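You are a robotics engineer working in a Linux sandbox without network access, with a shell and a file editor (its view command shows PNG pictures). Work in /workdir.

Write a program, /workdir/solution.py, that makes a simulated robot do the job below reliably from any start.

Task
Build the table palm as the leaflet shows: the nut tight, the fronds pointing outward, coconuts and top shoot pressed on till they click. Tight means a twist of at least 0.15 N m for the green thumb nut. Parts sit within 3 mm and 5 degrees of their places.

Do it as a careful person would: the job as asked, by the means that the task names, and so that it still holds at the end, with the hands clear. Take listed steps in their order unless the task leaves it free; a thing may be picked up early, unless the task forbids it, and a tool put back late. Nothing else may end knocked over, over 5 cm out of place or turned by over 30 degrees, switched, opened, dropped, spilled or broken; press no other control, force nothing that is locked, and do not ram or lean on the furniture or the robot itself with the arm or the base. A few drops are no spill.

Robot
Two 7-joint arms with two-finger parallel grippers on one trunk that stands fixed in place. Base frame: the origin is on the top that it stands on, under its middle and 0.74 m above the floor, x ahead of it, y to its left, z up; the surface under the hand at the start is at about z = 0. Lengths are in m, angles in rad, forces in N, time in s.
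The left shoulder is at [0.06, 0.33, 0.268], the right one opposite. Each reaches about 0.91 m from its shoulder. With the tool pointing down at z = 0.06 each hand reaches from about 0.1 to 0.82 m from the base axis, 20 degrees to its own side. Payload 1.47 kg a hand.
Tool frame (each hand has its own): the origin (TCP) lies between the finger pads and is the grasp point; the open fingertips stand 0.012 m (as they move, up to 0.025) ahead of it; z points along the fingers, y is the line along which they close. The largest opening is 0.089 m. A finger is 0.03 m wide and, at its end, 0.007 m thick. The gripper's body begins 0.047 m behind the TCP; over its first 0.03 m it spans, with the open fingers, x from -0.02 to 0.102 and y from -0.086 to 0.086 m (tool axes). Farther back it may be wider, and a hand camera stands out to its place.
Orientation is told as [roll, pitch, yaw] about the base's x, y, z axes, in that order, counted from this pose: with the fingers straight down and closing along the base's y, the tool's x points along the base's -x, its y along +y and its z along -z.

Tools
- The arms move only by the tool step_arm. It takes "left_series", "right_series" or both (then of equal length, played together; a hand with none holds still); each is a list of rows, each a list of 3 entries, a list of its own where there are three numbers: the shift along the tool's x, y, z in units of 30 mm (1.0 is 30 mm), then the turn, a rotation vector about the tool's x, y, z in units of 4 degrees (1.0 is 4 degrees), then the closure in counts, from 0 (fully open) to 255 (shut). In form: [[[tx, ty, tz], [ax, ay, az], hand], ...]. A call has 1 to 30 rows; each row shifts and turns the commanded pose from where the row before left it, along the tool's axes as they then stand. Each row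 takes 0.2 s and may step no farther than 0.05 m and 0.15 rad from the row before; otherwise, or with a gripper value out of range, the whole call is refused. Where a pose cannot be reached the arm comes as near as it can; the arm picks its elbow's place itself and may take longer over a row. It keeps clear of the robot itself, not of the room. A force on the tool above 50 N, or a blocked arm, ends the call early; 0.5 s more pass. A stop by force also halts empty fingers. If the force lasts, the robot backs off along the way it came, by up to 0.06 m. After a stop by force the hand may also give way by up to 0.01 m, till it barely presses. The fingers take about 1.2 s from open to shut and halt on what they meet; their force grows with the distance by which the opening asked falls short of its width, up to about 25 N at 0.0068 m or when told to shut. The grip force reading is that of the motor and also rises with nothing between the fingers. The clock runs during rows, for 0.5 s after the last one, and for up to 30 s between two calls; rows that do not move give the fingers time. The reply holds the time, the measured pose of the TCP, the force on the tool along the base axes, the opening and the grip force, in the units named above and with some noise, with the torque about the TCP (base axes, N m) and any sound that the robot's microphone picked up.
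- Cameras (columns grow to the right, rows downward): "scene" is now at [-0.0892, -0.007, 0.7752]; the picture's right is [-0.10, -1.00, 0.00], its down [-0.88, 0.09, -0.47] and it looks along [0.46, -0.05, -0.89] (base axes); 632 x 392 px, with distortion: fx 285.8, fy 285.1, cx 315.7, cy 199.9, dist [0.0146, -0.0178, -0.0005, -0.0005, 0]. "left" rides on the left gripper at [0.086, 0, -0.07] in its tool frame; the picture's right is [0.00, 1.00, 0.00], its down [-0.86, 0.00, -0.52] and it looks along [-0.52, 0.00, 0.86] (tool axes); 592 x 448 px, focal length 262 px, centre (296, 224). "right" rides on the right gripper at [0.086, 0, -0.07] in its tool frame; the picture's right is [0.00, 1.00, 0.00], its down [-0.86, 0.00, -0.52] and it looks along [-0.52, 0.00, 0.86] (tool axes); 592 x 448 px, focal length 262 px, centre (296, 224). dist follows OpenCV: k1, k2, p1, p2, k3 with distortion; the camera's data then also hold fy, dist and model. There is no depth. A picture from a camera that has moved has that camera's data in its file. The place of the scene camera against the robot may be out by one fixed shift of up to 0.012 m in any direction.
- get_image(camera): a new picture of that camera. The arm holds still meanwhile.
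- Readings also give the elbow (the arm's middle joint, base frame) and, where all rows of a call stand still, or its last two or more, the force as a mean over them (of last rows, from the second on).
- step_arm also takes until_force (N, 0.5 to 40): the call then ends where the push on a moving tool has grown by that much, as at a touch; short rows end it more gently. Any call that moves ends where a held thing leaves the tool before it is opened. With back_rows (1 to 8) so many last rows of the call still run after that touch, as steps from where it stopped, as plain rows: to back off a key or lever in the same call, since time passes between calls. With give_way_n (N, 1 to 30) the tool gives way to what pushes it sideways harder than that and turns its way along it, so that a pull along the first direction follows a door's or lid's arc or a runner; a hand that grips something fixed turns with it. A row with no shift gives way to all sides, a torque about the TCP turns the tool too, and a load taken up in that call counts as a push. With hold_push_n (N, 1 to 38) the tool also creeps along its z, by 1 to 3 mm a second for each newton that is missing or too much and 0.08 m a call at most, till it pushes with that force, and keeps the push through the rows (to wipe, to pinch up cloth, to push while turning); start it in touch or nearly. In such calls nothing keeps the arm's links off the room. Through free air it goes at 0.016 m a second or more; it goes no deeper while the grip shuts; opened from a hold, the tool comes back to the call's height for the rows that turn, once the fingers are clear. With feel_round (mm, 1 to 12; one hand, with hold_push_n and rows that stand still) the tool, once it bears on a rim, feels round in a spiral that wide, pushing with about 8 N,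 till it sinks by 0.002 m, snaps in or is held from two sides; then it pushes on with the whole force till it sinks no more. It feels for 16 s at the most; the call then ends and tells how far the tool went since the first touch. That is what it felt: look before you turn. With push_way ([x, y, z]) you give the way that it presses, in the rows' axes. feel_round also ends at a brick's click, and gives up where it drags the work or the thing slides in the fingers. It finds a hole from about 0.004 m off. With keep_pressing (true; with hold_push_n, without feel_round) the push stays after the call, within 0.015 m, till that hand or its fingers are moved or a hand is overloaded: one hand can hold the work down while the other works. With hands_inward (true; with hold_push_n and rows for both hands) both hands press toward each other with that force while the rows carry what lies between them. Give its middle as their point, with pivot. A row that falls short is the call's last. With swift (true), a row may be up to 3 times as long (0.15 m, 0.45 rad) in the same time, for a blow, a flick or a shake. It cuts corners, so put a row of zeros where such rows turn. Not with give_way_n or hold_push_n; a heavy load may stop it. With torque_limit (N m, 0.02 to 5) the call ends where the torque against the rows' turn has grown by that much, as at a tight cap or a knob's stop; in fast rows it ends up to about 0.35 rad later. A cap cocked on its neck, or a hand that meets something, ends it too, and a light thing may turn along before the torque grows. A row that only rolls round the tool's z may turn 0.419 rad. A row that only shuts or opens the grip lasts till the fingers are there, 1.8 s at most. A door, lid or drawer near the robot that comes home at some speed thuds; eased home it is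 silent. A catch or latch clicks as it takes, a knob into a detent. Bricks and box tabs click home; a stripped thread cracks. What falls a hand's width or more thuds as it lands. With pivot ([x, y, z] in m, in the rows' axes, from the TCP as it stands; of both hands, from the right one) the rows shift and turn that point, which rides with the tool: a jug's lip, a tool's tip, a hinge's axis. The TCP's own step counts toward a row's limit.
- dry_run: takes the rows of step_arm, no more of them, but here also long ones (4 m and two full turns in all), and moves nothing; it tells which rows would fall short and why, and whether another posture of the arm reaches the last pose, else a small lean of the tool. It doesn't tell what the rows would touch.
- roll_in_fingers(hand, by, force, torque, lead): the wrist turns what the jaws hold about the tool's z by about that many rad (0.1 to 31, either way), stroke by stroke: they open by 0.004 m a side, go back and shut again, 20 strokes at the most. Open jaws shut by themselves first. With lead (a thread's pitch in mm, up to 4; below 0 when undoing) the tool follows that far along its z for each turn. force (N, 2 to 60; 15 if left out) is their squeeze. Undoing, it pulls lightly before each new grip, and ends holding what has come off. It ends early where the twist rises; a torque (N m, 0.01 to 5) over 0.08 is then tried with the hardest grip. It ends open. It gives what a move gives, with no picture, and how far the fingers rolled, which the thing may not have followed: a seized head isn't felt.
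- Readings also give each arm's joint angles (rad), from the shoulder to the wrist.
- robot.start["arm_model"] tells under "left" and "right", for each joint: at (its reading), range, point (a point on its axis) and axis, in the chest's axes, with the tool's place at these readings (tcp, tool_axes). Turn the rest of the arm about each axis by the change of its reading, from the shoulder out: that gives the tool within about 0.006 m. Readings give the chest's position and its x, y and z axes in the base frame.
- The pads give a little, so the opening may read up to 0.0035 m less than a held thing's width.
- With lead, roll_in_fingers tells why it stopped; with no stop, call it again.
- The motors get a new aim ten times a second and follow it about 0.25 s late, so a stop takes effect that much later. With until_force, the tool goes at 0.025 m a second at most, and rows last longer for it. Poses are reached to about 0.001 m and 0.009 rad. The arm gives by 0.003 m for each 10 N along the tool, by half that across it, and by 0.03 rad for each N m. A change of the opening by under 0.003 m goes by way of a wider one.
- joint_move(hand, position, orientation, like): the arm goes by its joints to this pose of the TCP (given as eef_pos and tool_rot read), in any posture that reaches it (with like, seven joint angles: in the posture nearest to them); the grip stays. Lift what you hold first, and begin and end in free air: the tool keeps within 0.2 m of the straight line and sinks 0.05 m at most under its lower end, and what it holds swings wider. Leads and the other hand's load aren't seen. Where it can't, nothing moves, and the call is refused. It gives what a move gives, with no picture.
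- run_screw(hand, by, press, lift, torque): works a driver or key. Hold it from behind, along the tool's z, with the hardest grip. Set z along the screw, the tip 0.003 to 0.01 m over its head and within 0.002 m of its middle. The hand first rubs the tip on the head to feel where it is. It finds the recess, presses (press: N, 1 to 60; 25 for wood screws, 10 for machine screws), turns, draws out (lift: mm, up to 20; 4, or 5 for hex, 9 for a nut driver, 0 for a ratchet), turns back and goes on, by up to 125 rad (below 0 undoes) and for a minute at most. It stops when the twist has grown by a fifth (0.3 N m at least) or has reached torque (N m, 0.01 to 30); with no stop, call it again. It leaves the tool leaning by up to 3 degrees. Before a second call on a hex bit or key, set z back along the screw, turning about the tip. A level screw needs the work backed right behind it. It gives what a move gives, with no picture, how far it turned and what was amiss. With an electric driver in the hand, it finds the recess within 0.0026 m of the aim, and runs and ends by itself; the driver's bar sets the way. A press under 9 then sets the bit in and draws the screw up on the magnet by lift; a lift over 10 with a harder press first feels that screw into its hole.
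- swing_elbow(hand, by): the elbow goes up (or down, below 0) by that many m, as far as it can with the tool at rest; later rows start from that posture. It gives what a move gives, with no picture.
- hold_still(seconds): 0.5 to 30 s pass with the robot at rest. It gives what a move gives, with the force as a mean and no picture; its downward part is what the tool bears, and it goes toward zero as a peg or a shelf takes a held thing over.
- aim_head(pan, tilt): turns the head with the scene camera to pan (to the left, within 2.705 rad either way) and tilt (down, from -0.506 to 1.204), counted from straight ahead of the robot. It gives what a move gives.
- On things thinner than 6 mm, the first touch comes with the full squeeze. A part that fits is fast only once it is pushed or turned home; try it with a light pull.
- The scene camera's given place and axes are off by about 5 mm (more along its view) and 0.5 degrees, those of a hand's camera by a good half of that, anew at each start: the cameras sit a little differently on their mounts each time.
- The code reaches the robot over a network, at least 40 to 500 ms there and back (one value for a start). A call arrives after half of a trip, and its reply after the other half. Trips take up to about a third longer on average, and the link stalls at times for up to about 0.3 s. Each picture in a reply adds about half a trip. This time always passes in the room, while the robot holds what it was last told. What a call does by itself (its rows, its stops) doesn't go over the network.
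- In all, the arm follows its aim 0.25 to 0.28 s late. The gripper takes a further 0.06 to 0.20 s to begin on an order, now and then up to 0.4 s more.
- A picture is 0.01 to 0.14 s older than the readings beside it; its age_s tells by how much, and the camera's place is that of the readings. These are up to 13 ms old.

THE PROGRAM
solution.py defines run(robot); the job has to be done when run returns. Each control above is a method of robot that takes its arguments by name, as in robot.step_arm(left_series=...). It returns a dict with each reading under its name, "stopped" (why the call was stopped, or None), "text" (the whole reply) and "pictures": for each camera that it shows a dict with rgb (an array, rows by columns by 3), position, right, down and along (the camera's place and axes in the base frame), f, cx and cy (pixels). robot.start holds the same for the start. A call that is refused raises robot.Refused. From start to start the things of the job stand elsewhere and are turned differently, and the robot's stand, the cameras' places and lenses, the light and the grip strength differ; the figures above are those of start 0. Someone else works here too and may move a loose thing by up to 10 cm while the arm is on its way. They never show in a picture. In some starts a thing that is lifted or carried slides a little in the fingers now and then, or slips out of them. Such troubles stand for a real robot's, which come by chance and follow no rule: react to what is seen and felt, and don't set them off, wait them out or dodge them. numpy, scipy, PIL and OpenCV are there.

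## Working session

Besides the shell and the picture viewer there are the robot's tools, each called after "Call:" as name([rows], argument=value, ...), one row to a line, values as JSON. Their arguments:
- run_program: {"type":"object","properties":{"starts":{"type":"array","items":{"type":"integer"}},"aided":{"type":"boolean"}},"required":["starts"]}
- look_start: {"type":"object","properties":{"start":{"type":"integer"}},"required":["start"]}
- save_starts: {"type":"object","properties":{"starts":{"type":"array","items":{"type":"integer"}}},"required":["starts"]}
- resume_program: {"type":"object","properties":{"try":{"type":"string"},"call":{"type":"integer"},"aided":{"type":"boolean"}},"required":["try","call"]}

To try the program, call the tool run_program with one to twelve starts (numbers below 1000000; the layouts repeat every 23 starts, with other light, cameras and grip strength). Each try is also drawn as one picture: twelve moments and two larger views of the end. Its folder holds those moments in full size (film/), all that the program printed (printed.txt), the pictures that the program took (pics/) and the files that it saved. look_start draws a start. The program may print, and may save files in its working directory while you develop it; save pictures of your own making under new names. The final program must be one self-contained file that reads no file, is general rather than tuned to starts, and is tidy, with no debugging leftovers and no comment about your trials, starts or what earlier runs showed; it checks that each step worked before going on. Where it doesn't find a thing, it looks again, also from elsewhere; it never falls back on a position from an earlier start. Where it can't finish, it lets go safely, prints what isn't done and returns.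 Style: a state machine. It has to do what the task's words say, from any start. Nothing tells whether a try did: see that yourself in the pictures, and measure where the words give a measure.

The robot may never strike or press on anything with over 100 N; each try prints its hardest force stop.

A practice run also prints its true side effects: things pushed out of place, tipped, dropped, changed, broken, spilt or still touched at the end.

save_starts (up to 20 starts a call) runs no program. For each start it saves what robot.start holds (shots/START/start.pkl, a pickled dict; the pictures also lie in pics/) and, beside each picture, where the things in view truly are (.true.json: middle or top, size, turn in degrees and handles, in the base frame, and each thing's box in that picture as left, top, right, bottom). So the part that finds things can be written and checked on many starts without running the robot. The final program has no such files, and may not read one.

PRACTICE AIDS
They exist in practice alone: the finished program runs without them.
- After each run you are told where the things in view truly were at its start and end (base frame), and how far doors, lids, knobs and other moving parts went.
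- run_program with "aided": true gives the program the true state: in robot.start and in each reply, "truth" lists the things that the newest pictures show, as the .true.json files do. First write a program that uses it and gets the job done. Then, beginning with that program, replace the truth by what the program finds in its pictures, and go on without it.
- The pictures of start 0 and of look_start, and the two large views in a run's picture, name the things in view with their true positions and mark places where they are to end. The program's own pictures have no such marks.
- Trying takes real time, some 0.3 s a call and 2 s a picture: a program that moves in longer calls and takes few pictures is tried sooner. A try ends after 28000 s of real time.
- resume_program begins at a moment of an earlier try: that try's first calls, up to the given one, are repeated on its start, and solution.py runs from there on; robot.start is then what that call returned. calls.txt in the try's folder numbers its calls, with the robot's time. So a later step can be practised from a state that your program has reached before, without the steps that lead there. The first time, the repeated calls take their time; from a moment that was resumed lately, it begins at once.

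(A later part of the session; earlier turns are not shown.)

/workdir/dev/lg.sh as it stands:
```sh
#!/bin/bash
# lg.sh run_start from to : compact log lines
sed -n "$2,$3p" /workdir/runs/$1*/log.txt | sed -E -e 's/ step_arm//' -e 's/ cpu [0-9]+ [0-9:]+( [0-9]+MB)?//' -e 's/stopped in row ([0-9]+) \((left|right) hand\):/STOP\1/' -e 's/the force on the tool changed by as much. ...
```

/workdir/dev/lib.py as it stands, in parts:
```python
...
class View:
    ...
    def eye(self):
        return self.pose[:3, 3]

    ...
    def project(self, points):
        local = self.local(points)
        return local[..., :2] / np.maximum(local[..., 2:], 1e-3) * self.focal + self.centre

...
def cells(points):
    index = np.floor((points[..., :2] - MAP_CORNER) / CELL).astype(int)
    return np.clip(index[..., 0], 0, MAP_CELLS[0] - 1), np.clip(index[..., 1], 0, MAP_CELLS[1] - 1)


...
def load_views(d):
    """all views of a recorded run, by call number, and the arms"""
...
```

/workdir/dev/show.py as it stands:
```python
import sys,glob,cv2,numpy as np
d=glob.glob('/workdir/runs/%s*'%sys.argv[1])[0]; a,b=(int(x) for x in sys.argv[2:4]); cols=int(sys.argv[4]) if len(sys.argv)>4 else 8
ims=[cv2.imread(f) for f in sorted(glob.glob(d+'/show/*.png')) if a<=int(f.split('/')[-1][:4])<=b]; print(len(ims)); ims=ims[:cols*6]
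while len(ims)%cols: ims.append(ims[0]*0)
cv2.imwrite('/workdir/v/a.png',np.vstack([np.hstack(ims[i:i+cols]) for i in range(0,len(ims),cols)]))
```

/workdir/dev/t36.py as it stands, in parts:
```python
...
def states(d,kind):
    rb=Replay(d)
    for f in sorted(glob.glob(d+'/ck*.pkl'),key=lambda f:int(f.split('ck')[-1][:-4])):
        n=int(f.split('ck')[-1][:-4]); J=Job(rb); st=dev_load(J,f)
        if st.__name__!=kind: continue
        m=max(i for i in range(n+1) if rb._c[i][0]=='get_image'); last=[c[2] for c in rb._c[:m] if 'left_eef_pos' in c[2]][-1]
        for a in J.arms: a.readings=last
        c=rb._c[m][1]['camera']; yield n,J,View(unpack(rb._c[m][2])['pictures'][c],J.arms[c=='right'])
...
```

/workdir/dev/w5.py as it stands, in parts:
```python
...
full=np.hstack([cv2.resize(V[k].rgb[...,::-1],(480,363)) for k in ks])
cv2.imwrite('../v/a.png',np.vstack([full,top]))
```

View /workdir/v/a.png

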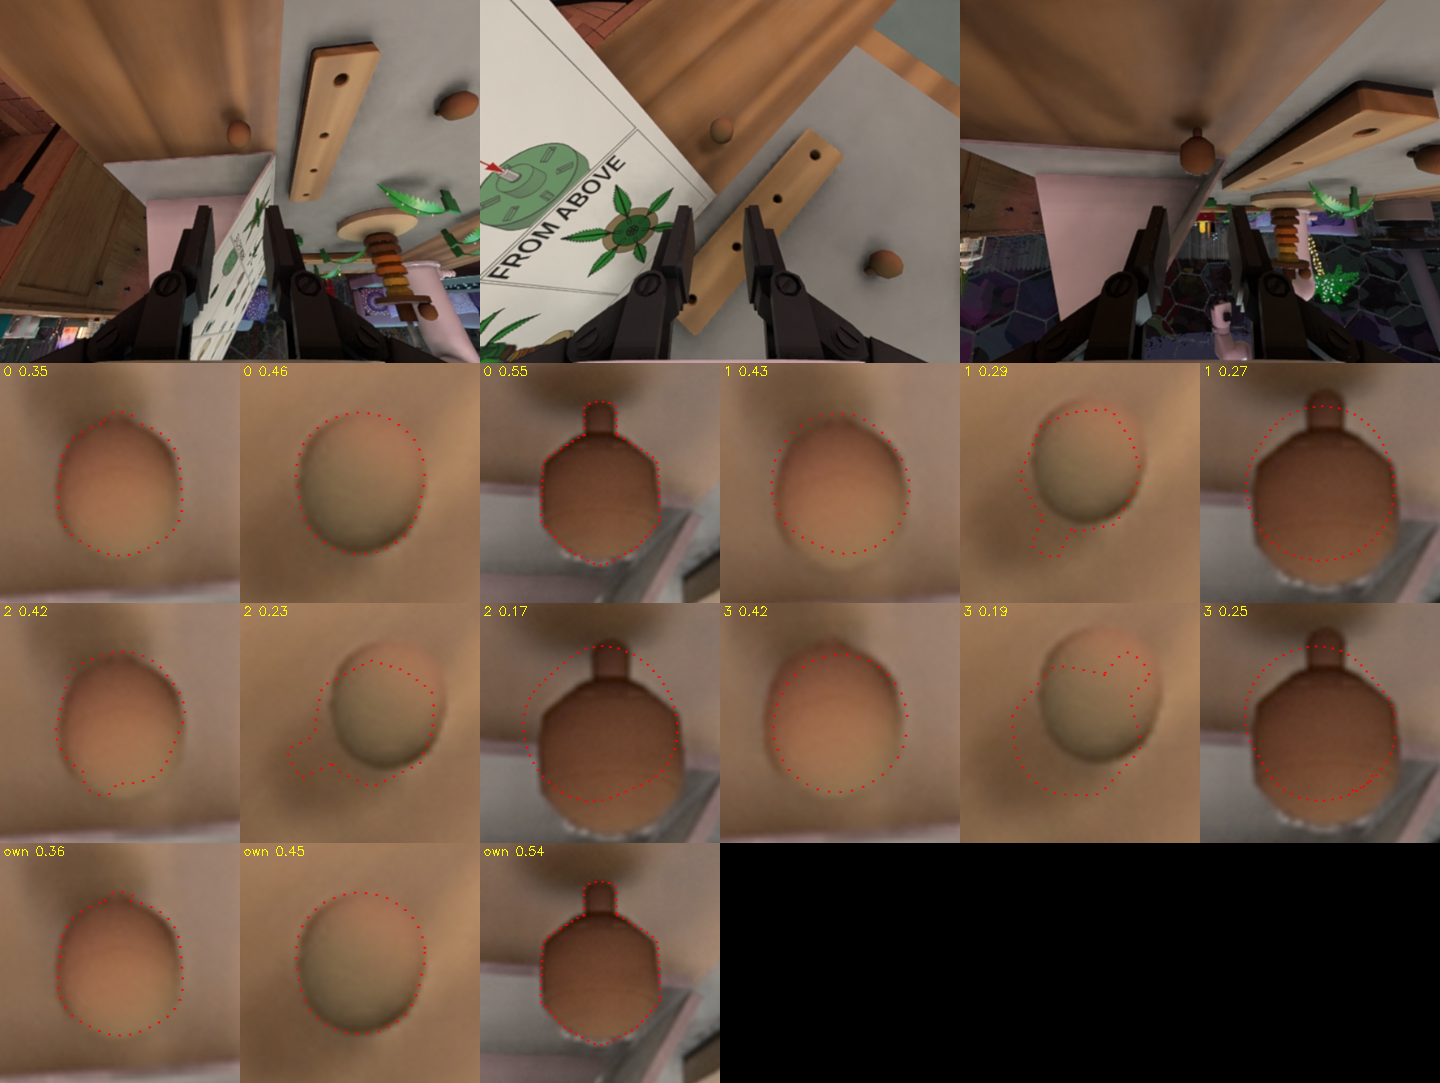

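```bash
cd /workdir/dev; export OMP_NUM_THREADS=1; grep -ac "^== press" ../runs/02[0-8]*/log.txt | grep -v ":0"; grep -an "TROUBLE\|^== seek\|^== survey\|^== take frond" ../runs/028_start198/log.txt | cut -c1-80 | head -30
```

```text
../runs/025_start149/log.txt:1
../runs/028_start193/log.txt:8
3:== survey   call 3 cpu 2 22:18:36 93MB
711:== take frond  call 559 cpu 92 22:34:08 118MB
719:!! TROUBLE Setback('the grip failed')
727:== take frond  call 571 cpu 99 22:34:33 118MB
748:!! TROUBLE Setback('stopped on the way')
755:== seek frond  call 589 cpu 100 22:34:52 118MB
766:== take frond  call 604 cpu 114 22:35:22 118MB
837:== take frond  call 661 cpu 122 22:36:53 118MB
845:!! TROUBLE Setback('the grip failed')
853:== take frond  call 673 cpu 128 22:37:17 118MB
897:== take frond  call 702 cpu 134 22:38:11 118MB
943:== take frond  call 732 cpu 139 22:39:07 118MB
989:== take frond  call 762 cpu 144 22:40:08 118MB
997:!! TROUBLE Setback('the grip failed')
1009:== take frond  call 780 cpu 150 22:40:49 119MB
1020:!! TROUBLE Setback('the grip failed')
1031:== take frond  call 800 cpu 154 22:41:27 118MB
1079:== take frond  call 834 cpu 159 22:42:28 118MB
1087:!! TROUBLE Setback('the grip failed')
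1095:== take frond  call 846 cpu 167 22:43:05 118MB
1106:!! TROUBLE Setback('the grip failed')
1115:== take frond  call 864 cpu 175 22:43:42 119MB
1124:!! TROUBLE Setback('the frond is not as it was seen')
1132:== take frond  call 879 cpu 210 22:45:17 119MB
1138:!! TROUBLE Setback('the frond is not as it was seen')
1146:== take frond  call 890 cpu 230 22:46:28 119MB
1152:!! TROUBLE Setback('no way there')
1162:== take frond  call 906 cpu 242 22:47:06 119MB
1171:!! TROUBLE Setback('the grip failed')
1179:== take frond  call 919 cpu 250 22:47:45 119MB
```

View /workdir/runs/028_start198/film.png

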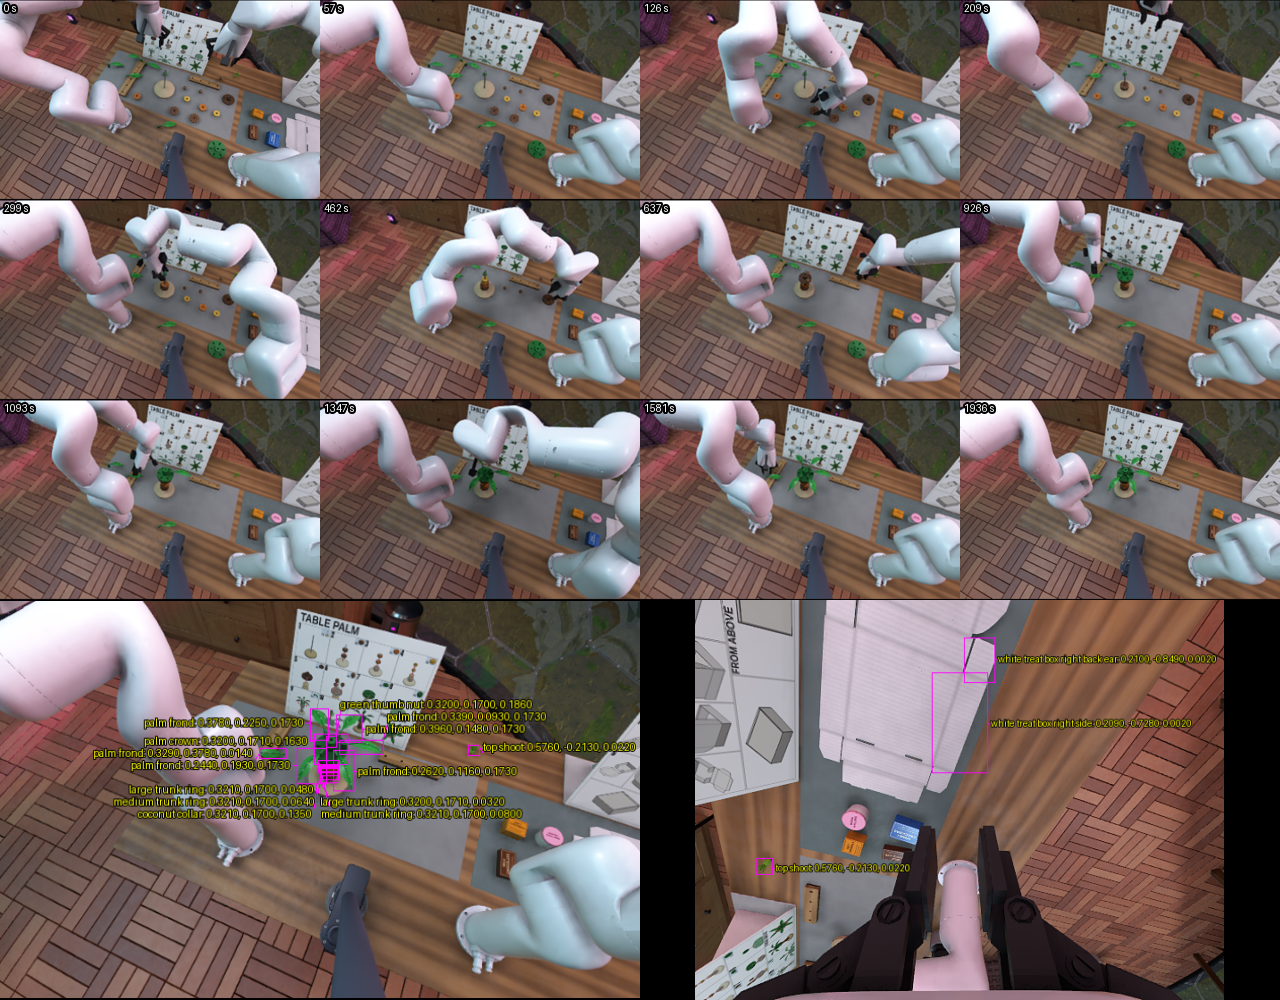

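```bash
cd /workdir/dev; export OMP_NUM_THREADS=1; (./lg.sh 028_start198 705 722 170; ./lg.sh 028_start198 830 848 170;  ./lg.sh 028_start198 984 1022 170; ./lg.sh 028_start198 1075 1108 170) | grep -v "^ #.*n1 \|joint_move\|^== \(plan\|recover\|choose\|locate\)"; python3 show.py 028_start198 754 795 6
```

```text
 #555 913.2 l n13 [0.3282 0.3812 0.0872] F[0.1 -0.3 0.3] M[0.02 0.0 0.03] g0.0352/0 
 #558 917.0 l n15 [0.3406 0.3701 0.0883] F[0.8 0.7 0.4] M[-0.01 -0.04 -0.03] g0.0352/0 
locate 0.48 survey 0.39
== take frond call 559
step take:l 5.6 d0/0 > hand over:r 3.8 a-32/10 > mount:r 1.2 a-32/10 open 22 at [331. 430. 10.] tool [-53. -12. 24.] out [0.0126 0.0105 0.0365]
 #562 926.5 l n26 [0.3451 0.3741 0.0738] F[0.8 0.6 0.7] M[-0.01 -0.01 0.0] g0.0219/0 
hover 0.47
 refit [ 0.2 0.2 -0.3 -0.5 1.7 -0.4]
 #564 928.0 {uf: 5} l n10 [0.343 0.3728 0.0667] F[0.0 0.4 0.2] M[-0.02 0.01 -0.02] g0.0219/0 STOP4 force
 #565 928.9 l n2 [0.3447 0.3745 0.0731] F[0.6 0.5 -0.8] M[0.02 -0.03 0.04] g0.0219/0 
!! TROUBLE Setback('the grip failed')
 #653 1070.7 r n7 [0.2696 0.0342 0.3998] F[0.7 -0.5 -0.1] M[0.0 0.03 0.02] g0.0140/0 
 #657 1080.7 l n13 [0.3235 0.3787 0.0894] F[-0.3 0.3 -0.7] M[-0.01 0.05 0.04] g0.0227/0 
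 #660 1084.5 l n15 [0.3364 0.3671 0.0895] F[-1.0 -0.3 -0.3] M[-0.01 -0.02 0.0] g0.0227/0 
locate 0.50 survey 0.48
== take frond call 661
step take:l 9.4 d-15/0 > hand over:r 4.1 a32/-10 > mount:r 1.7 a32/-10 open 22 at [340. 430. 24.] tool [-58. -27. 9.] out [0.0052 0.0035 0.0395]
 #664 1093.5 l n25 [0.3377 0.3609 0.0765] F[-0.8 -0.6 0.9] M[0.03 0.0 -0.01] g0.0227/0 
hover 0.34
 refit [ 0.3 0.3 0.8 0.6 -0.7 -0.7]
 #666 1095.2 {uf: 5} l n10 [0.3352 0.3597 0.0644] F[-0.6 -0.2 2.1] M[0.02 0.02 -0.01] g0.0227/0 STOP5 force
 #667 1096.4 l n3 [0.3368 0.3606 0.0767] F[0.3 -0.3 -0.3] M[-0.03 0.02 -0.03] g0.0227/0 
!! TROUBLE Setback('the grip failed')
 #758 1238.2 l n20 [0.3257 0.3816 0.0895] F[-0.3 -0.3 -0.6] M[0.0 0.02 0.01] g0.0138/0 
 #761 1242.0 l n15 [0.3337 0.3677 0.0893] F[0.5 -0.1 -0.4] M[0.02 -0.01 0.0] g0.0138/0 
locate 0.45 survey 0.50
== take frond call 762
step take:l 7.6 f-90/-9 > hand over:r 4.2 a32/-10 > mount:r 1.7 a32/-10 open 30 at [330. 430. 14.] tool [26. -8. -9.] out [ 0.0026 -0.0056 0.0395]
 #765 1249.0 l n12 [0.3273 0.419 0.0727] F[0.1 -0.1 -0.2] M[-0.01 -0.04 -0.05] g0.0302/0 
hover 0.33
 refit [ 0.4 -0. 0.3 0.3 1. -0.3]
 #767 1250.8 {uf: 5} l n10 [0.3265 0.4214 0.0583] F[-1.1 -0.8 0.8] M[-0.03 0.01 0.03] g0.0302/0 STOP5 force
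 #768 1252.0 l n3 [0.3289 0.4185 0.0728] F[-0.2 0.2 0.3] M[0.01 -0.02 -0.01] g0.0302/0 
!! TROUBLE Setback('the grip failed')
 #770 1257.6 l n12 [0.46 0.4616 0.3986] F[0.0 0.9 -0.4] M[0.0 0.0 -0.01] g0.0302/0 
 #774 1268.3 r n18 [0.3052 0.3197 0.0627] F[0.2 0.0 0.3] M[-0.02 0.01 -0.02] g0.0140/0 
 #778 1275.4 r n30 [0.2168 0.0921 0.2398] F[-0.1 -0.6 0.2] M[0.02 -0.04 0.0] g0.0140/0 
 #779 1278.3 r n16 [0.32 0.3745 0.1934] F[-0.2 0.5 -0.7] M[0.0 0.01 -0.04] g0.0140/0 ['right hand out of reach approached as far as the arm can: row 11 (row 11: the arm i
locate 0.37 survey 0.45
== take frond call 780
step take:l 7.9 d0/0 > hand over:r 4.2 a32/-10 > mount:r 1.7 a32/-10 open 22 at [332. 433. 6.] tool [118. 10. -22.] out [0.013 0.0076 0.0371]
 #782 1284.9 r n14 [0.2709 0.0321 0.4026] F[1.1 -0.2 0.4] M[0.02 0.02 -0.01] g0.0140/0 
 #787 1296.5 l n14 [0.3332 0.3738 0.0695] F[-0.1 0.3 -0.3] M[-0.01 -0.01 -0.02] g0.0218/0 
hover 0.26
 refit [ 0.5 -0.2 0.4 -0.1 -0.7 -0.1]
 #789 1297.9 {uf: 5} l n10 [0.3329 0.374 0.0666] F[0.6 -0.2 0.2] M[-0.01 0.02 0.01] g0.0218/0 STOP3 force
 #790 1298.8 l n2 [0.3341 0.3742 0.0706] F[0.2 0.7 0.7] M[0.01 0.03 0.02] g0.0218/0 
!! TROUBLE Setback('the grip failed')
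 #830 1372.5 l n13 [0.3175 0.3789 0.0866] F[-0.5 -0.2 0.3] M[-0.01 0.01 -0.02] g0.0218/0 
 #833 1376.3 l n15 [0.3301 0.3678 0.0865] F[0.7 -1.1 0.8] M[-0.02 -0.05 -0.02] g0.0218/0 
locate 0.44 survey 0.37
== take frond call 834
step take:l 12.2 d15/0 > hand over:r 4.8 a32/-10 > mount:r 2.2 a32/-10 open 22 at [326. 432. 18.] tool [122. 21. -10.] out [0.0056 0.0037 0.0394]
 #837 1383.0 l n13 [0.324 0.3635 0.0782] F[0.4 0.1 0.1] M[0.03 -0.02 0.0] g0.0218/0 
hover 0.16
 refit [-0.3 0.1 -0.7 -0.4 0.4 -0.2]
 #839 1384.7 {uf: 5} l n10 [0.3209 0.3625 0.0646] F[-0.4 -0.6 1.2] M[-0.02 -0.02 -0.02] g0.0218/0 STOP5 force
 #840 1385.9 l n3 [0.3241 0.3641 0.0778] F[-0.3 0.2 0.8] M[-0.02 0.01 0.01] g0.0218/0 
!! TROUBLE Setback('the grip failed')
 #842 1394.8 l n16 [0.3207 0.3675 0.0889] F[-0.3 0.1 0.2] M[-0.01 0.01 0.02] g0.0218/0 
 #845 1398.6 l n15 [0.3141 0.3835 0.0883] F[0.4 0.4 -0.1] M[-0.01 -0.02 -0.01] g0.0218/0 
locate 0.37 survey 0.44
== take frond call 846
step take:r 13.2 d15/0 > hand over:l 4.6 a-32/10 > mount:l 2.2 a-32/10 open 22 at [335. 430. 21.] tool [117. 24. -9.] out [0.0055 0.0031 0.0395]
 #848 1404.1 l n12 [0.4711 0.4151 0.4008] F[0.3 0.0 -0.4] M[0.0 0.0 0.01] g0.0218/0 
 #853 1414.9 r n18 [0.3269 0.3623 0.0777] F[-0.5 0.1 0.3] M[-0.04 -0.01 0.01] g0.0216/0 
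hover 0.28
 refit [ 0.3 0.3 0.5 0.8 -0.2 -0.7]
 #855 1416.8 {uf: 5} r n10 [0.3258 0.3608 0.0643] F[0.5 -0.5 2.0] M[-0.02 -0.02 -0.02] g0.0216/0 STOP6 the force on the tool changed by as muc 
 #856 1418.8 r n3 [0.3263 0.3616 0.0759] F[-0.2 -0.2 0.6] M[-0.01 0.02 -0.01] g0.0216/0 
!! TROUBLE Setback('the grip failed')
7
```

View /workdir/v/a.png

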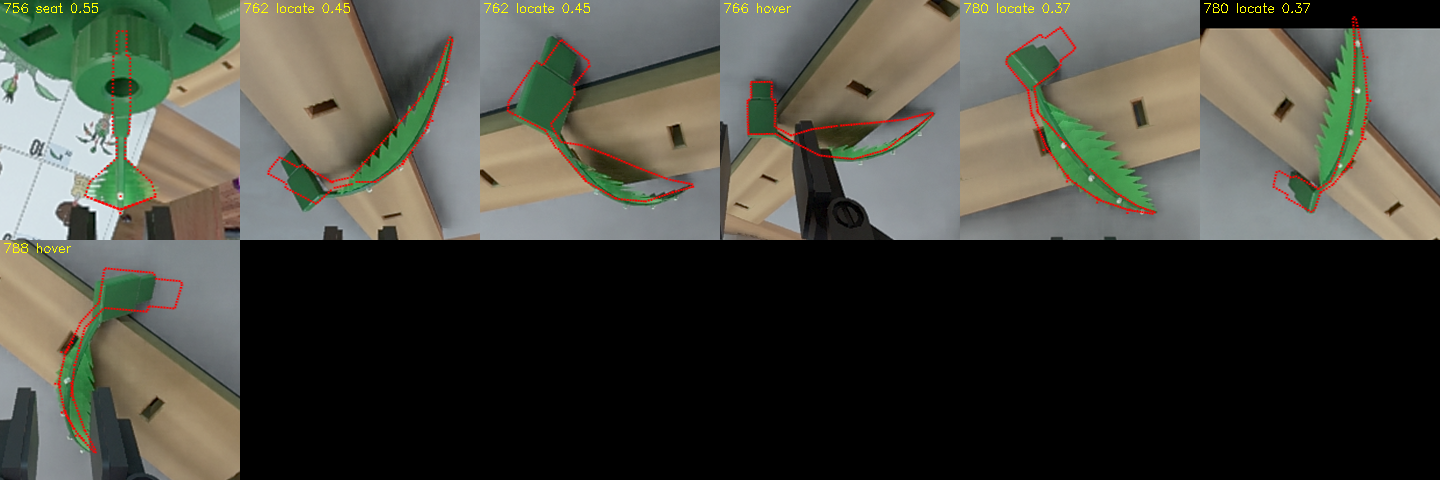

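```bash
cd /workdir/dev; export OMP_NUM_THREADS=1 OPENBLAS_NUM_THREADS=1; cat > w6.py <<'E'
from t36 import *
d='/workdir/runs/028_start198'
for n,J,v in states(d,'choose'):
    if n>=750: break
arms,V=load_views(d)
ks=[556,559,563,759,762,766,775,780,788]
ks=[min(V,key=lambda k:abs(k-x)) for x in ks]; print(ks)
ims=[]
for k in ks:
    V[k].arm=J.arms[V[k].arm.side=='right']; v=V[k]; u=v.project(np.array([.335,.385,.02])); x,y=u.astype(int)
    im=cv2.copyMakeBorder(v.rgb[...,::-1],160,160,160,160,0)[y+40:y+280,x:x+320]
    im=cv2.resize(im,None,fx=1.5,fy=1.5,interpolation=cv2.INTER_CUBIC); cv2.putText(im,'%d %s'%(k,v.eye.round(2)),(3,14),0,.5,(0,255,255),1); ims.append(im)
cv2.imwrite('../v/a.png',np.vstack([np.hstack(ims[i:i+3]) for i in range(0,9,3)]))
pickle.dump(([V[k].told for k in ks]),open('/tmp/x.pkl','wb'))
T=J.table; i,j=cells(np.array([.335,.385])); r=35
print((T.clutter[i-8:i+14:2,j-16:j+16:2]*1000).round())
E
timeout 300 python3 w6.py
```

```text
[556, 559, 563, 759, 762, 766, 775, 780, 788]
[[ 0.  0.  0.  0.  0.  0. 10. 15.  0.  0.  0.  0.  0.  0.  0.  0.]
 [ 0.  0.  0.  0.  0.  0.  0.  0.  0.  0.  0.  0.  0.  0.  0.  0.]
 [ 0.  0.  0.  0.  0.  0.  0.  0.  0.  0.  0.  0.  0.  0.  0.  0.]
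 [ 0.  0.  0.  0.  0.  0.  0.  0.  0.  0.  0.  0.  0.  0.  0.  0.]
 [ 0.  0.  0.  0.  0.  0.  0.  0.  0.  0.  0.  0.  0.  0.  0.  0.]
 [ 0.  0.  0.  0.  0.  0.  0.  0. 17. 17.  0.  0.  0.  0.  0.  0.]
 [ 0.  0.  0.  0.  0.  0. 15. 15. 18. 18. 17.  0.  0.  0.  0.  0.]
 [ 0.  0.  0.  0.  0. 10. 15. 18. 18. 18. 18. 14.  0.  0.  0.  0.]
 [ 0.  0.  0.  0.  0. 10. 17. 18. 18. 18. 18. 18.  0.  0.  0.  0.]
 [ 0.  0.  0.  0.  0. 14. 17. 18. 18. 18. 19. 20. 17.  0.  0.  0.]
 [ 0.  0.  0.  0.  0. 15. 17. 18. 18. 19. 19. 20. 16.  0.  0.  0.]]
```

View /workdir/v/a.png

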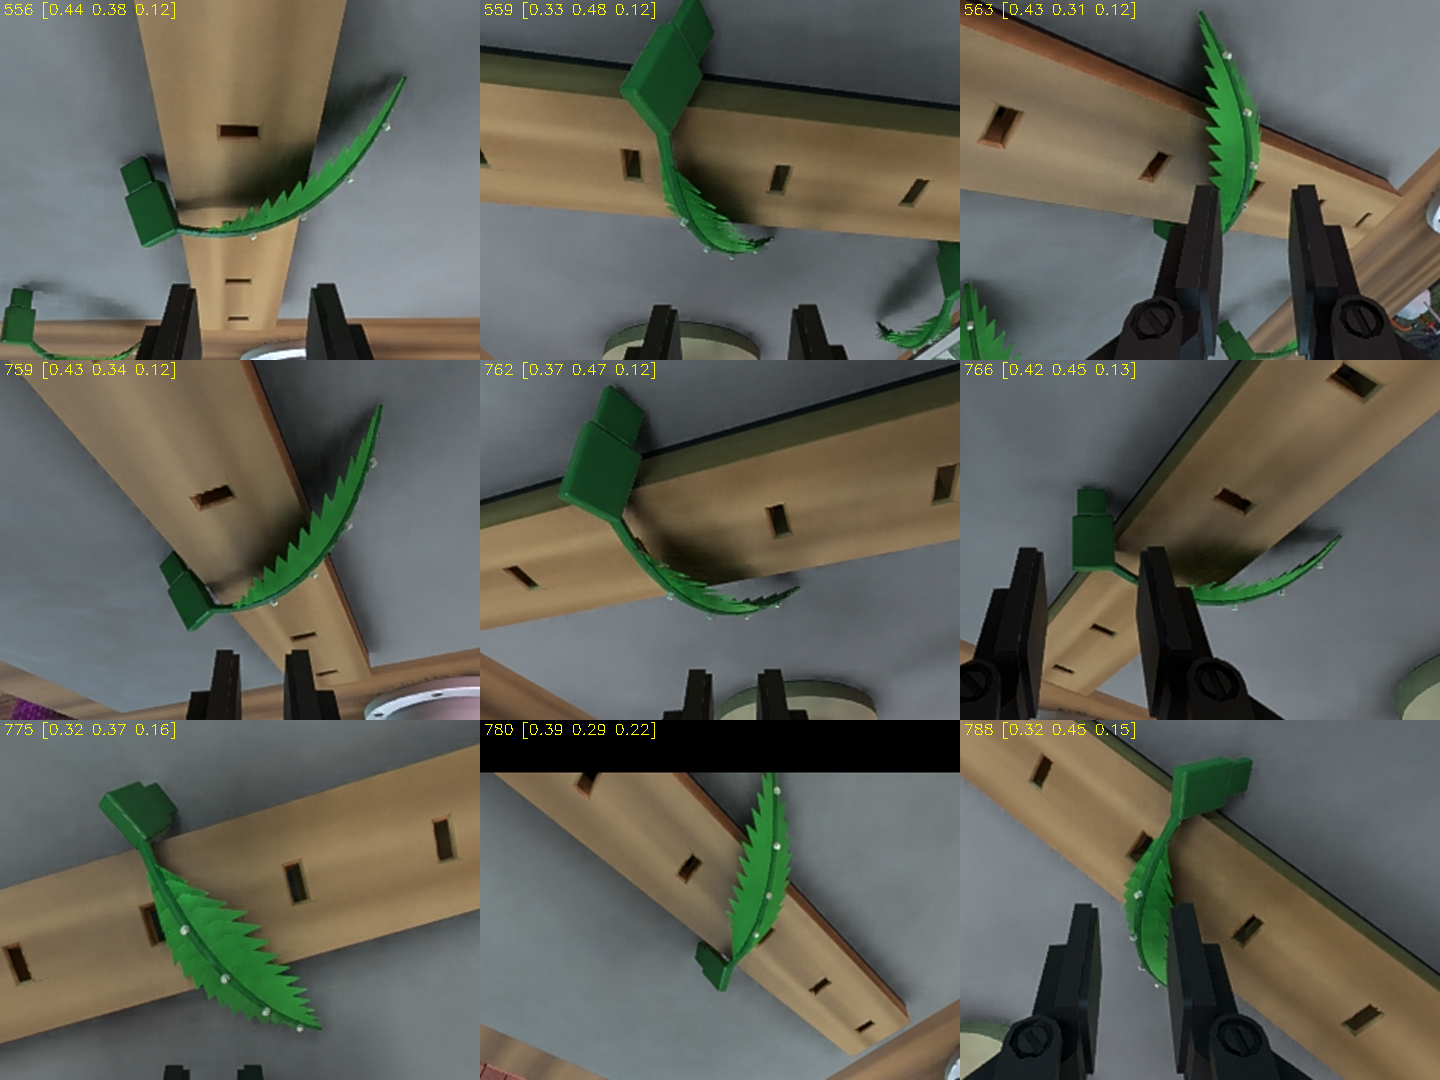

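```bash
cd /workdir/dev; export OMP_NUM_THREADS=1; for r in 206 190 192 194 205; do echo "#### $r"; grep -an "TROUBLE" ../runs/028_start$r/log.txt | head -4 | cut -d: -f1 | while read n; do ./lg.sh 028_start$r $((n-9)) $n 150 | grep -v "^ #.*n1 \|joint_move\|^== \(plan\|recover\|choose\|locate\)\|refit" | tail -6; echo; done; done | head -120
```

```text
#### 206
in hand 0.54/0.54/0.60 [-0. 0. 0.2 -0.1 -0.1 -0.1]
== proceed large ring call 90
step mount:r 0.7 a-37/6 open 64 at [320. -30. 24.] tool [ 45. -37. -0.] out None
== bring large ring call 90
 #92 169.6 r n25 [0.548 -0.2914 0.2204] F[0.1 0.5 0.8] M[-0.02 -0.07 0.05] g0.0001/23 STOP8 the held thing left the tool; the comma ['heard: thud']
!! TROUBLE Setback('stopped on the way')

 #615 1243.7 r n22 [0.2914 0.1833 0.0814] F[0.4 0.1 0.1] M[-0.02 0.03 0.02] g0.0199/0 
hover 0.44
 #617 1247.2 {uf: 5} r n10 [0.2914 0.1844 0.0455] F[0.1 0.7 -0.9] M[0.01 0.05 0.02] g0.0199/0 
 #618 1248.7 {uf: 5} r n3 [0.2915 0.1839 0.0435] F[-0.6 -0.4 1.1] M[-0.01 -0.04 -0.03] g0.0199/0 STOP3 the force on the tool changed by as muc 
 #619 1250.6 r n5 [0.2906 0.1838 0.0819] F[-0.1 0.1 -0.1] M[-0.03 -0.05 -0.02] g0.0199/0 
!! TROUBLE Setback('the grip failed')

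 #632 1288.7 l n13 [0.2906 0.153 0.1453] F[0.2 0.0 -0.8] M[0.0 -0.01 -0.02] g0.0200/0 
 #633 1292.8 {uf: 5} l n10 [0.2906 0.1694 0.0762] F[-0.5 0.9 0.1] M[-0.01 -0.01 0.02] g0.0200/0 
hover 0.62
 #635 1296.2 {uf: 5} l n10 [0.2912 0.1763 0.046] F[-0.6 1.2 1.3] M[0.01 0.05 0.02] g0.0200/0 STOP9 force
 #636 1299.5 l n12 [0.2908 0.1542 0.145] F[0.3 0.5 0.2] M[0.01 -0.02 0.03] g0.0200/0 
!! TROUBLE Setback('the grip failed')

#### 190
 #551 976.4 {uf: 5} r n3 [0.3824 0.2242 0.0555] F[-0.5 -0.2 -0.2] M[0.02 0.02 0.01] g0.0198/0 
gap 5.7 of 5.8 [ 0.3 0.4 0.7 0.4 -0.6 -0.1]
in hand 0.53/0.54/0.00 [-0. -0.5 0.8 0.5 0.9 0.5]
== lift frond call 554
 #555 981.1 r n6 [0.3819 0.2229 0.0952] F[0.6 0.2 -0.1] M[0.02 0.01 -0.01] g0.0000/7 
!! TROUBLE Setback('the part did not come up')

 #648 1128.6 r n18 [0.2601 0.282 0.0812] F[-0.8 -0.3 0.1] M[-0.04 0.0 -0.01] g0.0202/0 
hover 0.63
 #650 1131.6 {uf: 5} r n10 [0.2602 0.2815 0.0457] F[-0.4 -0.1 2.6] M[0.0 -0.01 -0.03] g0.0202/0 
 #651 1132.9 {uf: 5} r n4 [0.2606 0.2814 0.0458] F[-0.6 -1.7 2.2] M[-0.03 -0.03 -0.02] g0.0195/0 STOP3 the force on the tool changed by as muc 
 #652 1134.6 r n5 [0.2595 0.2821 0.0822] F[0.6 -0.5 0.2] M[-0.02 0.0 -0.01] g0.0203/0 
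!! TROUBLE Setback('the grip failed')

 #669 1179.7 r n18 [0.3571 0.283 0.0819] F[-0.4 -0.4 0.5] M[-0.04 0.0 -0.01] g0.0203/0 
hover 0.64
 #671 1182.7 {uf: 5} r n10 [0.3613 0.2819 0.0458] F[-0.1 0.3 2.7] M[-0.01 -0.06 0.01] g0.0203/0 
 #672 1183.8 {uf: 5} r n3 [0.3608 0.2818 0.0458] F[-1.1 -0.1 0.4] M[0.0 0.0 -0.03] g0.0198/0 STOP2 the force on the tool changed by as muc 
 #673 1185.5 r n5 [0.3611 0.2825 0.0819] F[0.8 0.1 0.8] M[0.03 -0.03 0.01] g0.0202/0 
!! TROUBLE Setback('the grip failed')

in hand 0.76/0.73/0.76 [-0.3 -0.1 -0.9 0.1 1.4 0.3]
== proceed frond call 782
step mount:l 2.2 a-32/10 open 20 at [291. 80. 152.] tool [-17. -32. -0.] out None
== bring frond call 782
 #784 1412.4 l n30 [0.2854 -0.1186 0.0957] F[0.7 -0.3 -0.1] M[-0.03 0.03 0.01] g0.0001/23 STOP9 the held thing left the tool; the comman 
!! TROUBLE Setback('stopped on the way')

#### 192
locate 0.55 survey 0.59
== take frond call 736
step take:l 3.3 a-32/10 > mount:l 2.1 a-32/10 open 20 at [-33. 116. 1.] tool [-175. -21. -0.] out [-0. 0.0002 0.04 ]
 #740 1411.8 l n13 [0.0022 0.09 0.4008] F[0.2 0.0 0.4] M[0.02 0.0 0.04] g0.0199/0 
 #742 1417.2 l n20 [0.2694 -0.0346 0.3969] F[-0.3 0.7 0.0] M[0.0 0.01 -0.02] g0.0199/0 
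!! TROUBLE Setback('no way there')

#### 194
step take:l 2.2 a-35/6 > mount:l 1.5 a-35/6 open 56 at [ 90. 115. -0.] tool [-25. -35. 0.] out [0. 0. 0.04]
 #179 329.6 l n22 [0.2709 -0.0347 0.4003] F[-0.7 -0.7 0.2] M[0.01 -0.02 0.01] g0.0553/0 
 #182 337.9 l n17 [0.0945 0.111 0.069] F[0.7 0.1 0.3] M[-0.03 0.05 -0.03] g0.0553/0 
hover 0.10
 #184 339.5 l n2 [0.0941 0.1119 0.069] F[-0.3 0.0 -0.3] M[0.05 0.02 0.0] g0.0553/0 
!! TROUBLE Setback('the medium ring is not as it was seen')

 #332 612.1 l n6 [0.4948 0.2583 0.2073] F[0.4 -0.5 0.5] M[0.01 -0.02 0.0] g0.0291/0 
palm 0.64 [-0.5 -0.1 -0. -0. -0. -1.2]
 #335 620.7 l n13 [0.3758 0.0387 0.0678] F[0.5 -0.8 0.2] M[-0.02 -0.01 0.02] g0.0291/0 
 #338 625.2 l n15 [0.3336 0.0455 0.0675] F[0.7 0.0 0.1] M[0.02 -0.02 -0.02] g0.0291/0 
locate 0.57 survey 0.61
!! TROUBLE Setback('no way to take the coconut')

#### 205
 #180 318.5 r n18 [0.1799 0.1978 0.081] F[-0.4 -0.1 0.5] M[0.03 0.01 0.0] g0.0563/0 
locate 1.03 survey 0.91
== take medium ring call 181
step take:r 5.1 a-37/3 > mount:r 1.3 a-37/3 open 56 at [168. 293. -0.] tool [ -5. -37. 0.] out [0. 0. 0.11]
 #187 324.9 r n13 [0.271 0.0339 0.4016] F[-0.1 0.5 -0.5] M[0.02 0.0 -0.03] g0.0563/0 
!! TROUBLE Setback('no way there')

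== proceed collar call 312
step mount:r 0.1 a-12/7 open 36 at [270. 220. 120.] tool [ 60. -12. 0.] out None
== bring collar call 312
 #314 553.4 r n23 [0.2667 0.217 0.2562] F[-0.1 -0.1 -0.6] M[0.01 -0.02 0.0] g0.0220/28 
in hand 0.15/0.10/0.79 [ 0. -0. -0. 0. -0. -0.]
!! TROUBLE Setback('the part has swung in the fingers')

== proceed nut call 617
step put down:l 1.6 b-30/0 > take:r 0.6 a0/0 > mount:r 0.0 a0/0 open 39 at [162. -28. 0.] tool [-70. -30. -0.] out None
== put_down nut call 617
 #619 1042.1 l n30 [0.2989 0.1064 0.1112] F[0.2 0.6 -0.4] M[-0.01 -0.01 0.01] g0.0242/28 
 #620 1044.8 l n10 [0.1639 -0.0361 0.0567] F[0.2 0.1 0.3] M[0.02 -0.01 0.02] g0.0043/1 
!! TROUBLE Setback('the part has left the fingers')

 #635 1062.7 l n5 [0.1402 0.0434 0.2341] F[0.3 0.3 -1.1] M[-0.01 0.01 0.01] g0.0319/0 
found nut 0.66 [192. -22. 13.] tilt 90
 #638 1095.5 l n8 [0.1823 0.005 0.0735] F[0.1 -0.2 0.1] M[0.0 -0.04 -0.01] g0.0319/0 
 #641 1099.7 l n15 [0.1656 -0.0332 0.0738] F[0.5 1.0 -0.2] M[0.0 -0.04 0.0] g0.0319/0 
locate 0.67 survey 0.66
!! TROUBLE Setback('no way to take the nut')
```

```bash
cd /workdir/dev; export OMP_NUM_THREADS=1; for r in 190 206; do grep -an "grip failed" ../runs/028_start$r/log.txt | cut -d: -f1 | while read n; do ./lg.sh 028_start$r $((n-14)) $((n+24)) 150 | grep "^step\|^locate\|refit\|^gap\|TROU"; echo; done; done; for r in 205; do n=$(grep -an "swung" ../runs/028_start$r/log.txt | cut -d: -f1); ./lg.sh 028_start$r $((n-14)) $((n+24)) 150 | grep -v "^ #.*n1 "; done; python3 show.py 028_start205 305 335 6
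```

```text
locate 0.60 survey 0.47
step take:r 4.3 c15/0 > put down:r 4.2 c15/0 > take:r 2.6 a-32/10 > mount:r 2.2 a-32/10 open 20 at [260. 285. 5.] tool [90. 13. -0.] out [0.0001 0. 0.
 refit [-0.3 -0.1 0.1 -0.1 0.4 -0.1]
!! TROUBLE Setback('the grip failed')
locate 0.59 survey 0.55
step take:r 3.7 c-15/0 > put down:r 3.3 c-15/0 > take:l 2.1 a-32/10 > mount:l 1.6 a-32/10 open 20 at [359. 285. 6.] tool [-90. -13. 1.] out [0.0007 0.
 refit [ 0.4 -0.1 0. -0. -0.3 0.1]
!! TROUBLE Setback('the grip failed')

locate 0.59 survey 0.55
step take:r 3.7 c-15/0 > put down:r 3.3 c-15/0 > take:l 2.1 a-32/10 > mount:l 1.6 a-32/10 open 20 at [359. 285. 6.] tool [-90. -13. 1.] out [0.0007 0.
 refit [ 0.4 -0.1 0. -0. -0.3 0.1]
!! TROUBLE Setback('the grip failed')
locate 0.61 survey 0.59
step take:l 4.1 a-32/10 > put down:l 3.4 a-32/10 > take:l 2.4 a-32/10 > mount:l 1.6 a-32/10 open 20 at [360. 286. 7.] tool [ 90. -34. -1.] out [ 0.000
 refit [ 0.4 -0.1 0.2 -0.2 -0.2 0.2]
gap 5.9 of 5.8 [-0.1 -0.1 1. -5.5 -5.8 0.3]

locate 0.65 survey 0.44
step take:r 3.5 c0/9 > put down:r 3.2 c0/9 > take:l 2.2 a-32/10 > mount:l 1.8 a-32/10 open 20 at [290. 191. 5.] tool [91. -2. 0.] out [-0.0001 -0. 0.0
 refit [-0.2 -0. -0. 0. 0.3 -0. ]
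!! TROUBLE Setback('the grip failed')
locate 0.60 survey 0.65
step take:l 7.8 c15/9 > put down:l 3.7 c15/9 > take:l 2.2 a-32/10 > mount:l 1.8 a-32/10 open 20 at [292. 192. 5.] tool [92. 13. 1.] out [-0.0005 -0.02
 refit [-0.4 -0.1 -0. 0.1 0.7 -0.1]
!! TROUBLE Setback('the grip failed')

locate 0.60 survey 0.65
step take:l 7.8 c15/9 > put down:l 3.7 c15/9 > take:l 2.2 a-32/10 > mount:l 1.8 a-32/10 open 20 at [292. 192. 5.] tool [92. 13. 1.] out [-0.0005 -0.02
 refit [-0.4 -0.1 -0. 0.1 0.7 -0.1]
!! TROUBLE Setback('the grip failed')
locate 0.56 survey 0.60
step take:r 6.4 e0/0 > put down:r 3.6 e0/0 > take:l 2.6 a-32/10 > mount:l 1.8 a-32/10 open 38 at [290. 192. 4.] tool [91. -1. 1.] out [-0.0007 -0. 0.0
 refit [ 0. -0.1 0.3 -0.2 0.3 -0. ]
gap 34.8 of 31.4 [ 0.5 0.1 -0.3 2. 1.1 0. ]

 #306 541.5 {uf: 5} r n10 [0.3636 -0.176 0.0428] F[-0.6 -0.3 -0.1] M[-0.01 0.0 0.0] g0.0352/0 
 #307 542.9 {uf: 5} r n3 [0.3635 -0.1754 0.0386] F[0.7 -0.2 -0.6] M[0.02 -0.02 0.01] g0.0352/0 
gap 22.0 of 21.6 [-0. -0.2 -0.2 3.8 -0.5 -4.3]
in hand 0.79/0.73/0.00 [ 1. -0.1 1.6 -0. 0.7 0. ]
== lift collar call 310
 #311 547.5 r n6 [0.3634 -0.1747 0.0792] F[0.8 0.1 -1.3] M[0.01 0.01 0.01] g0.0220/28 
in hand 0.81/0.81/0.79 [ 0. 0. 0. -0.1 -0. -0.1]
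== proceed collar call 312
step mount:r 0.1 a-12/7 open 36 at [270. 220. 120.] tool [ 60. -12. 0.] out None
== bring collar call 312
 #314 553.4 r n23 [0.2667 0.217 0.2562] F[-0.1 -0.1 -0.6] M[0.01 -0.02 0.0] g0.0220/28 
in hand 0.15/0.10/0.79 [ 0. -0. -0. 0. -0. -0.]
!! TROUBLE Setback('the part has swung in the fingers')
== recover collar call 315
 #316 555.1 r n2 [0.2667 0.2169 0.2563] F[-0.6 0.6 -0.4] M[0.01 -0.02 0.0] g0.0220/28 
== proceed collar call 316
step put down:r 1.0 a-12/7 open 36 at [162. -28. 0.] tool [ 70. -12. 0.] out None
== put_down collar call 316
 #318 559.1 r n15 [0.1612 -0.0334 0.122] F[-0.1 -0.2 -1.8] M[-0.01 0.0 -0.02] g0.0220/28 
 #319 563.2 {uf: 3} r n18 [0.1607 -0.0313 0.0512] F[0.0 -0.1 0.7] M[0.01 -0.03 -0.02] g0.0220/28 STOP17 the force on the tool changed by as mu 
 #321 565.6 r n3 [0.161 -0.031 0.0631] F[-0.6 -0.5 -0.5] M[0.0 0.0 0.03] g0.0289/0 
 #322 567.3 r n5 [0.1614 -0.0318 0.0915] F[1.5 0.7 -0.1] M[0.0 -0.02 0.02] g0.0289/0 
== choose collar call 322
== locate collar call 322
 #324 572.7 r n11 [0.2698 0.0342 0.4011] F[-0.3 0.5 -0.1] M[-0.01 0.0 -0.01] g0.0289/0 
 #325 576.5 joint_move {'hand': 'right' 'position': [0.21742824970107122 -0.7621584151568981 0.40077102100415307] 'orientation': [0.0 0.0 1.9198621771
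 #326 579.9 joint_move {'hand': 'left' 'position': [0.2692005369093242 -0.03363011274160069 0.39973407441596326] 'orientation': [0.0 0.0 2.13363732960
 #328 583.2 l n12 [0.156 -0.0103 0.0867] F[-0.7 -0.1 0.2] M[-0.01 0.0 0.0] g0.0415/0 
 #331 587.4 l n15 [0.1451 -0.0349 0.0863] F[0.2 -0.1 -0.1] M[0.05 0.01 0.01] g0.0415/0 
locate 0.06 survey 0.77
== choose collar call 332
== seek collar call 332
 #334 590.3 l n7 [0.1319 -0.0409 0.2354] F[-0.7 0.2 -0.6] M[0.02 -0.03 -0.04] g0.0415/0 
 #337 592.4 l n4 [0.1803 -0.0314 0.2336] F[0.1 0.2 0.7] M[0.0 -0.01 0.0] g0.0415/0 
 #340 594.8 l n5 [0.141 -0.0904 0.2337] F[0.8 -0.4 -0.3] M[0.01 0.0 -0.01] g0.0415/0 
 #343 598.0 l n8 [0.1037 -0.0917 0.2172] F[0.4 -0.5 0.3] M[0.0 -0.03 -0.01] g0.0415/0 
6
```

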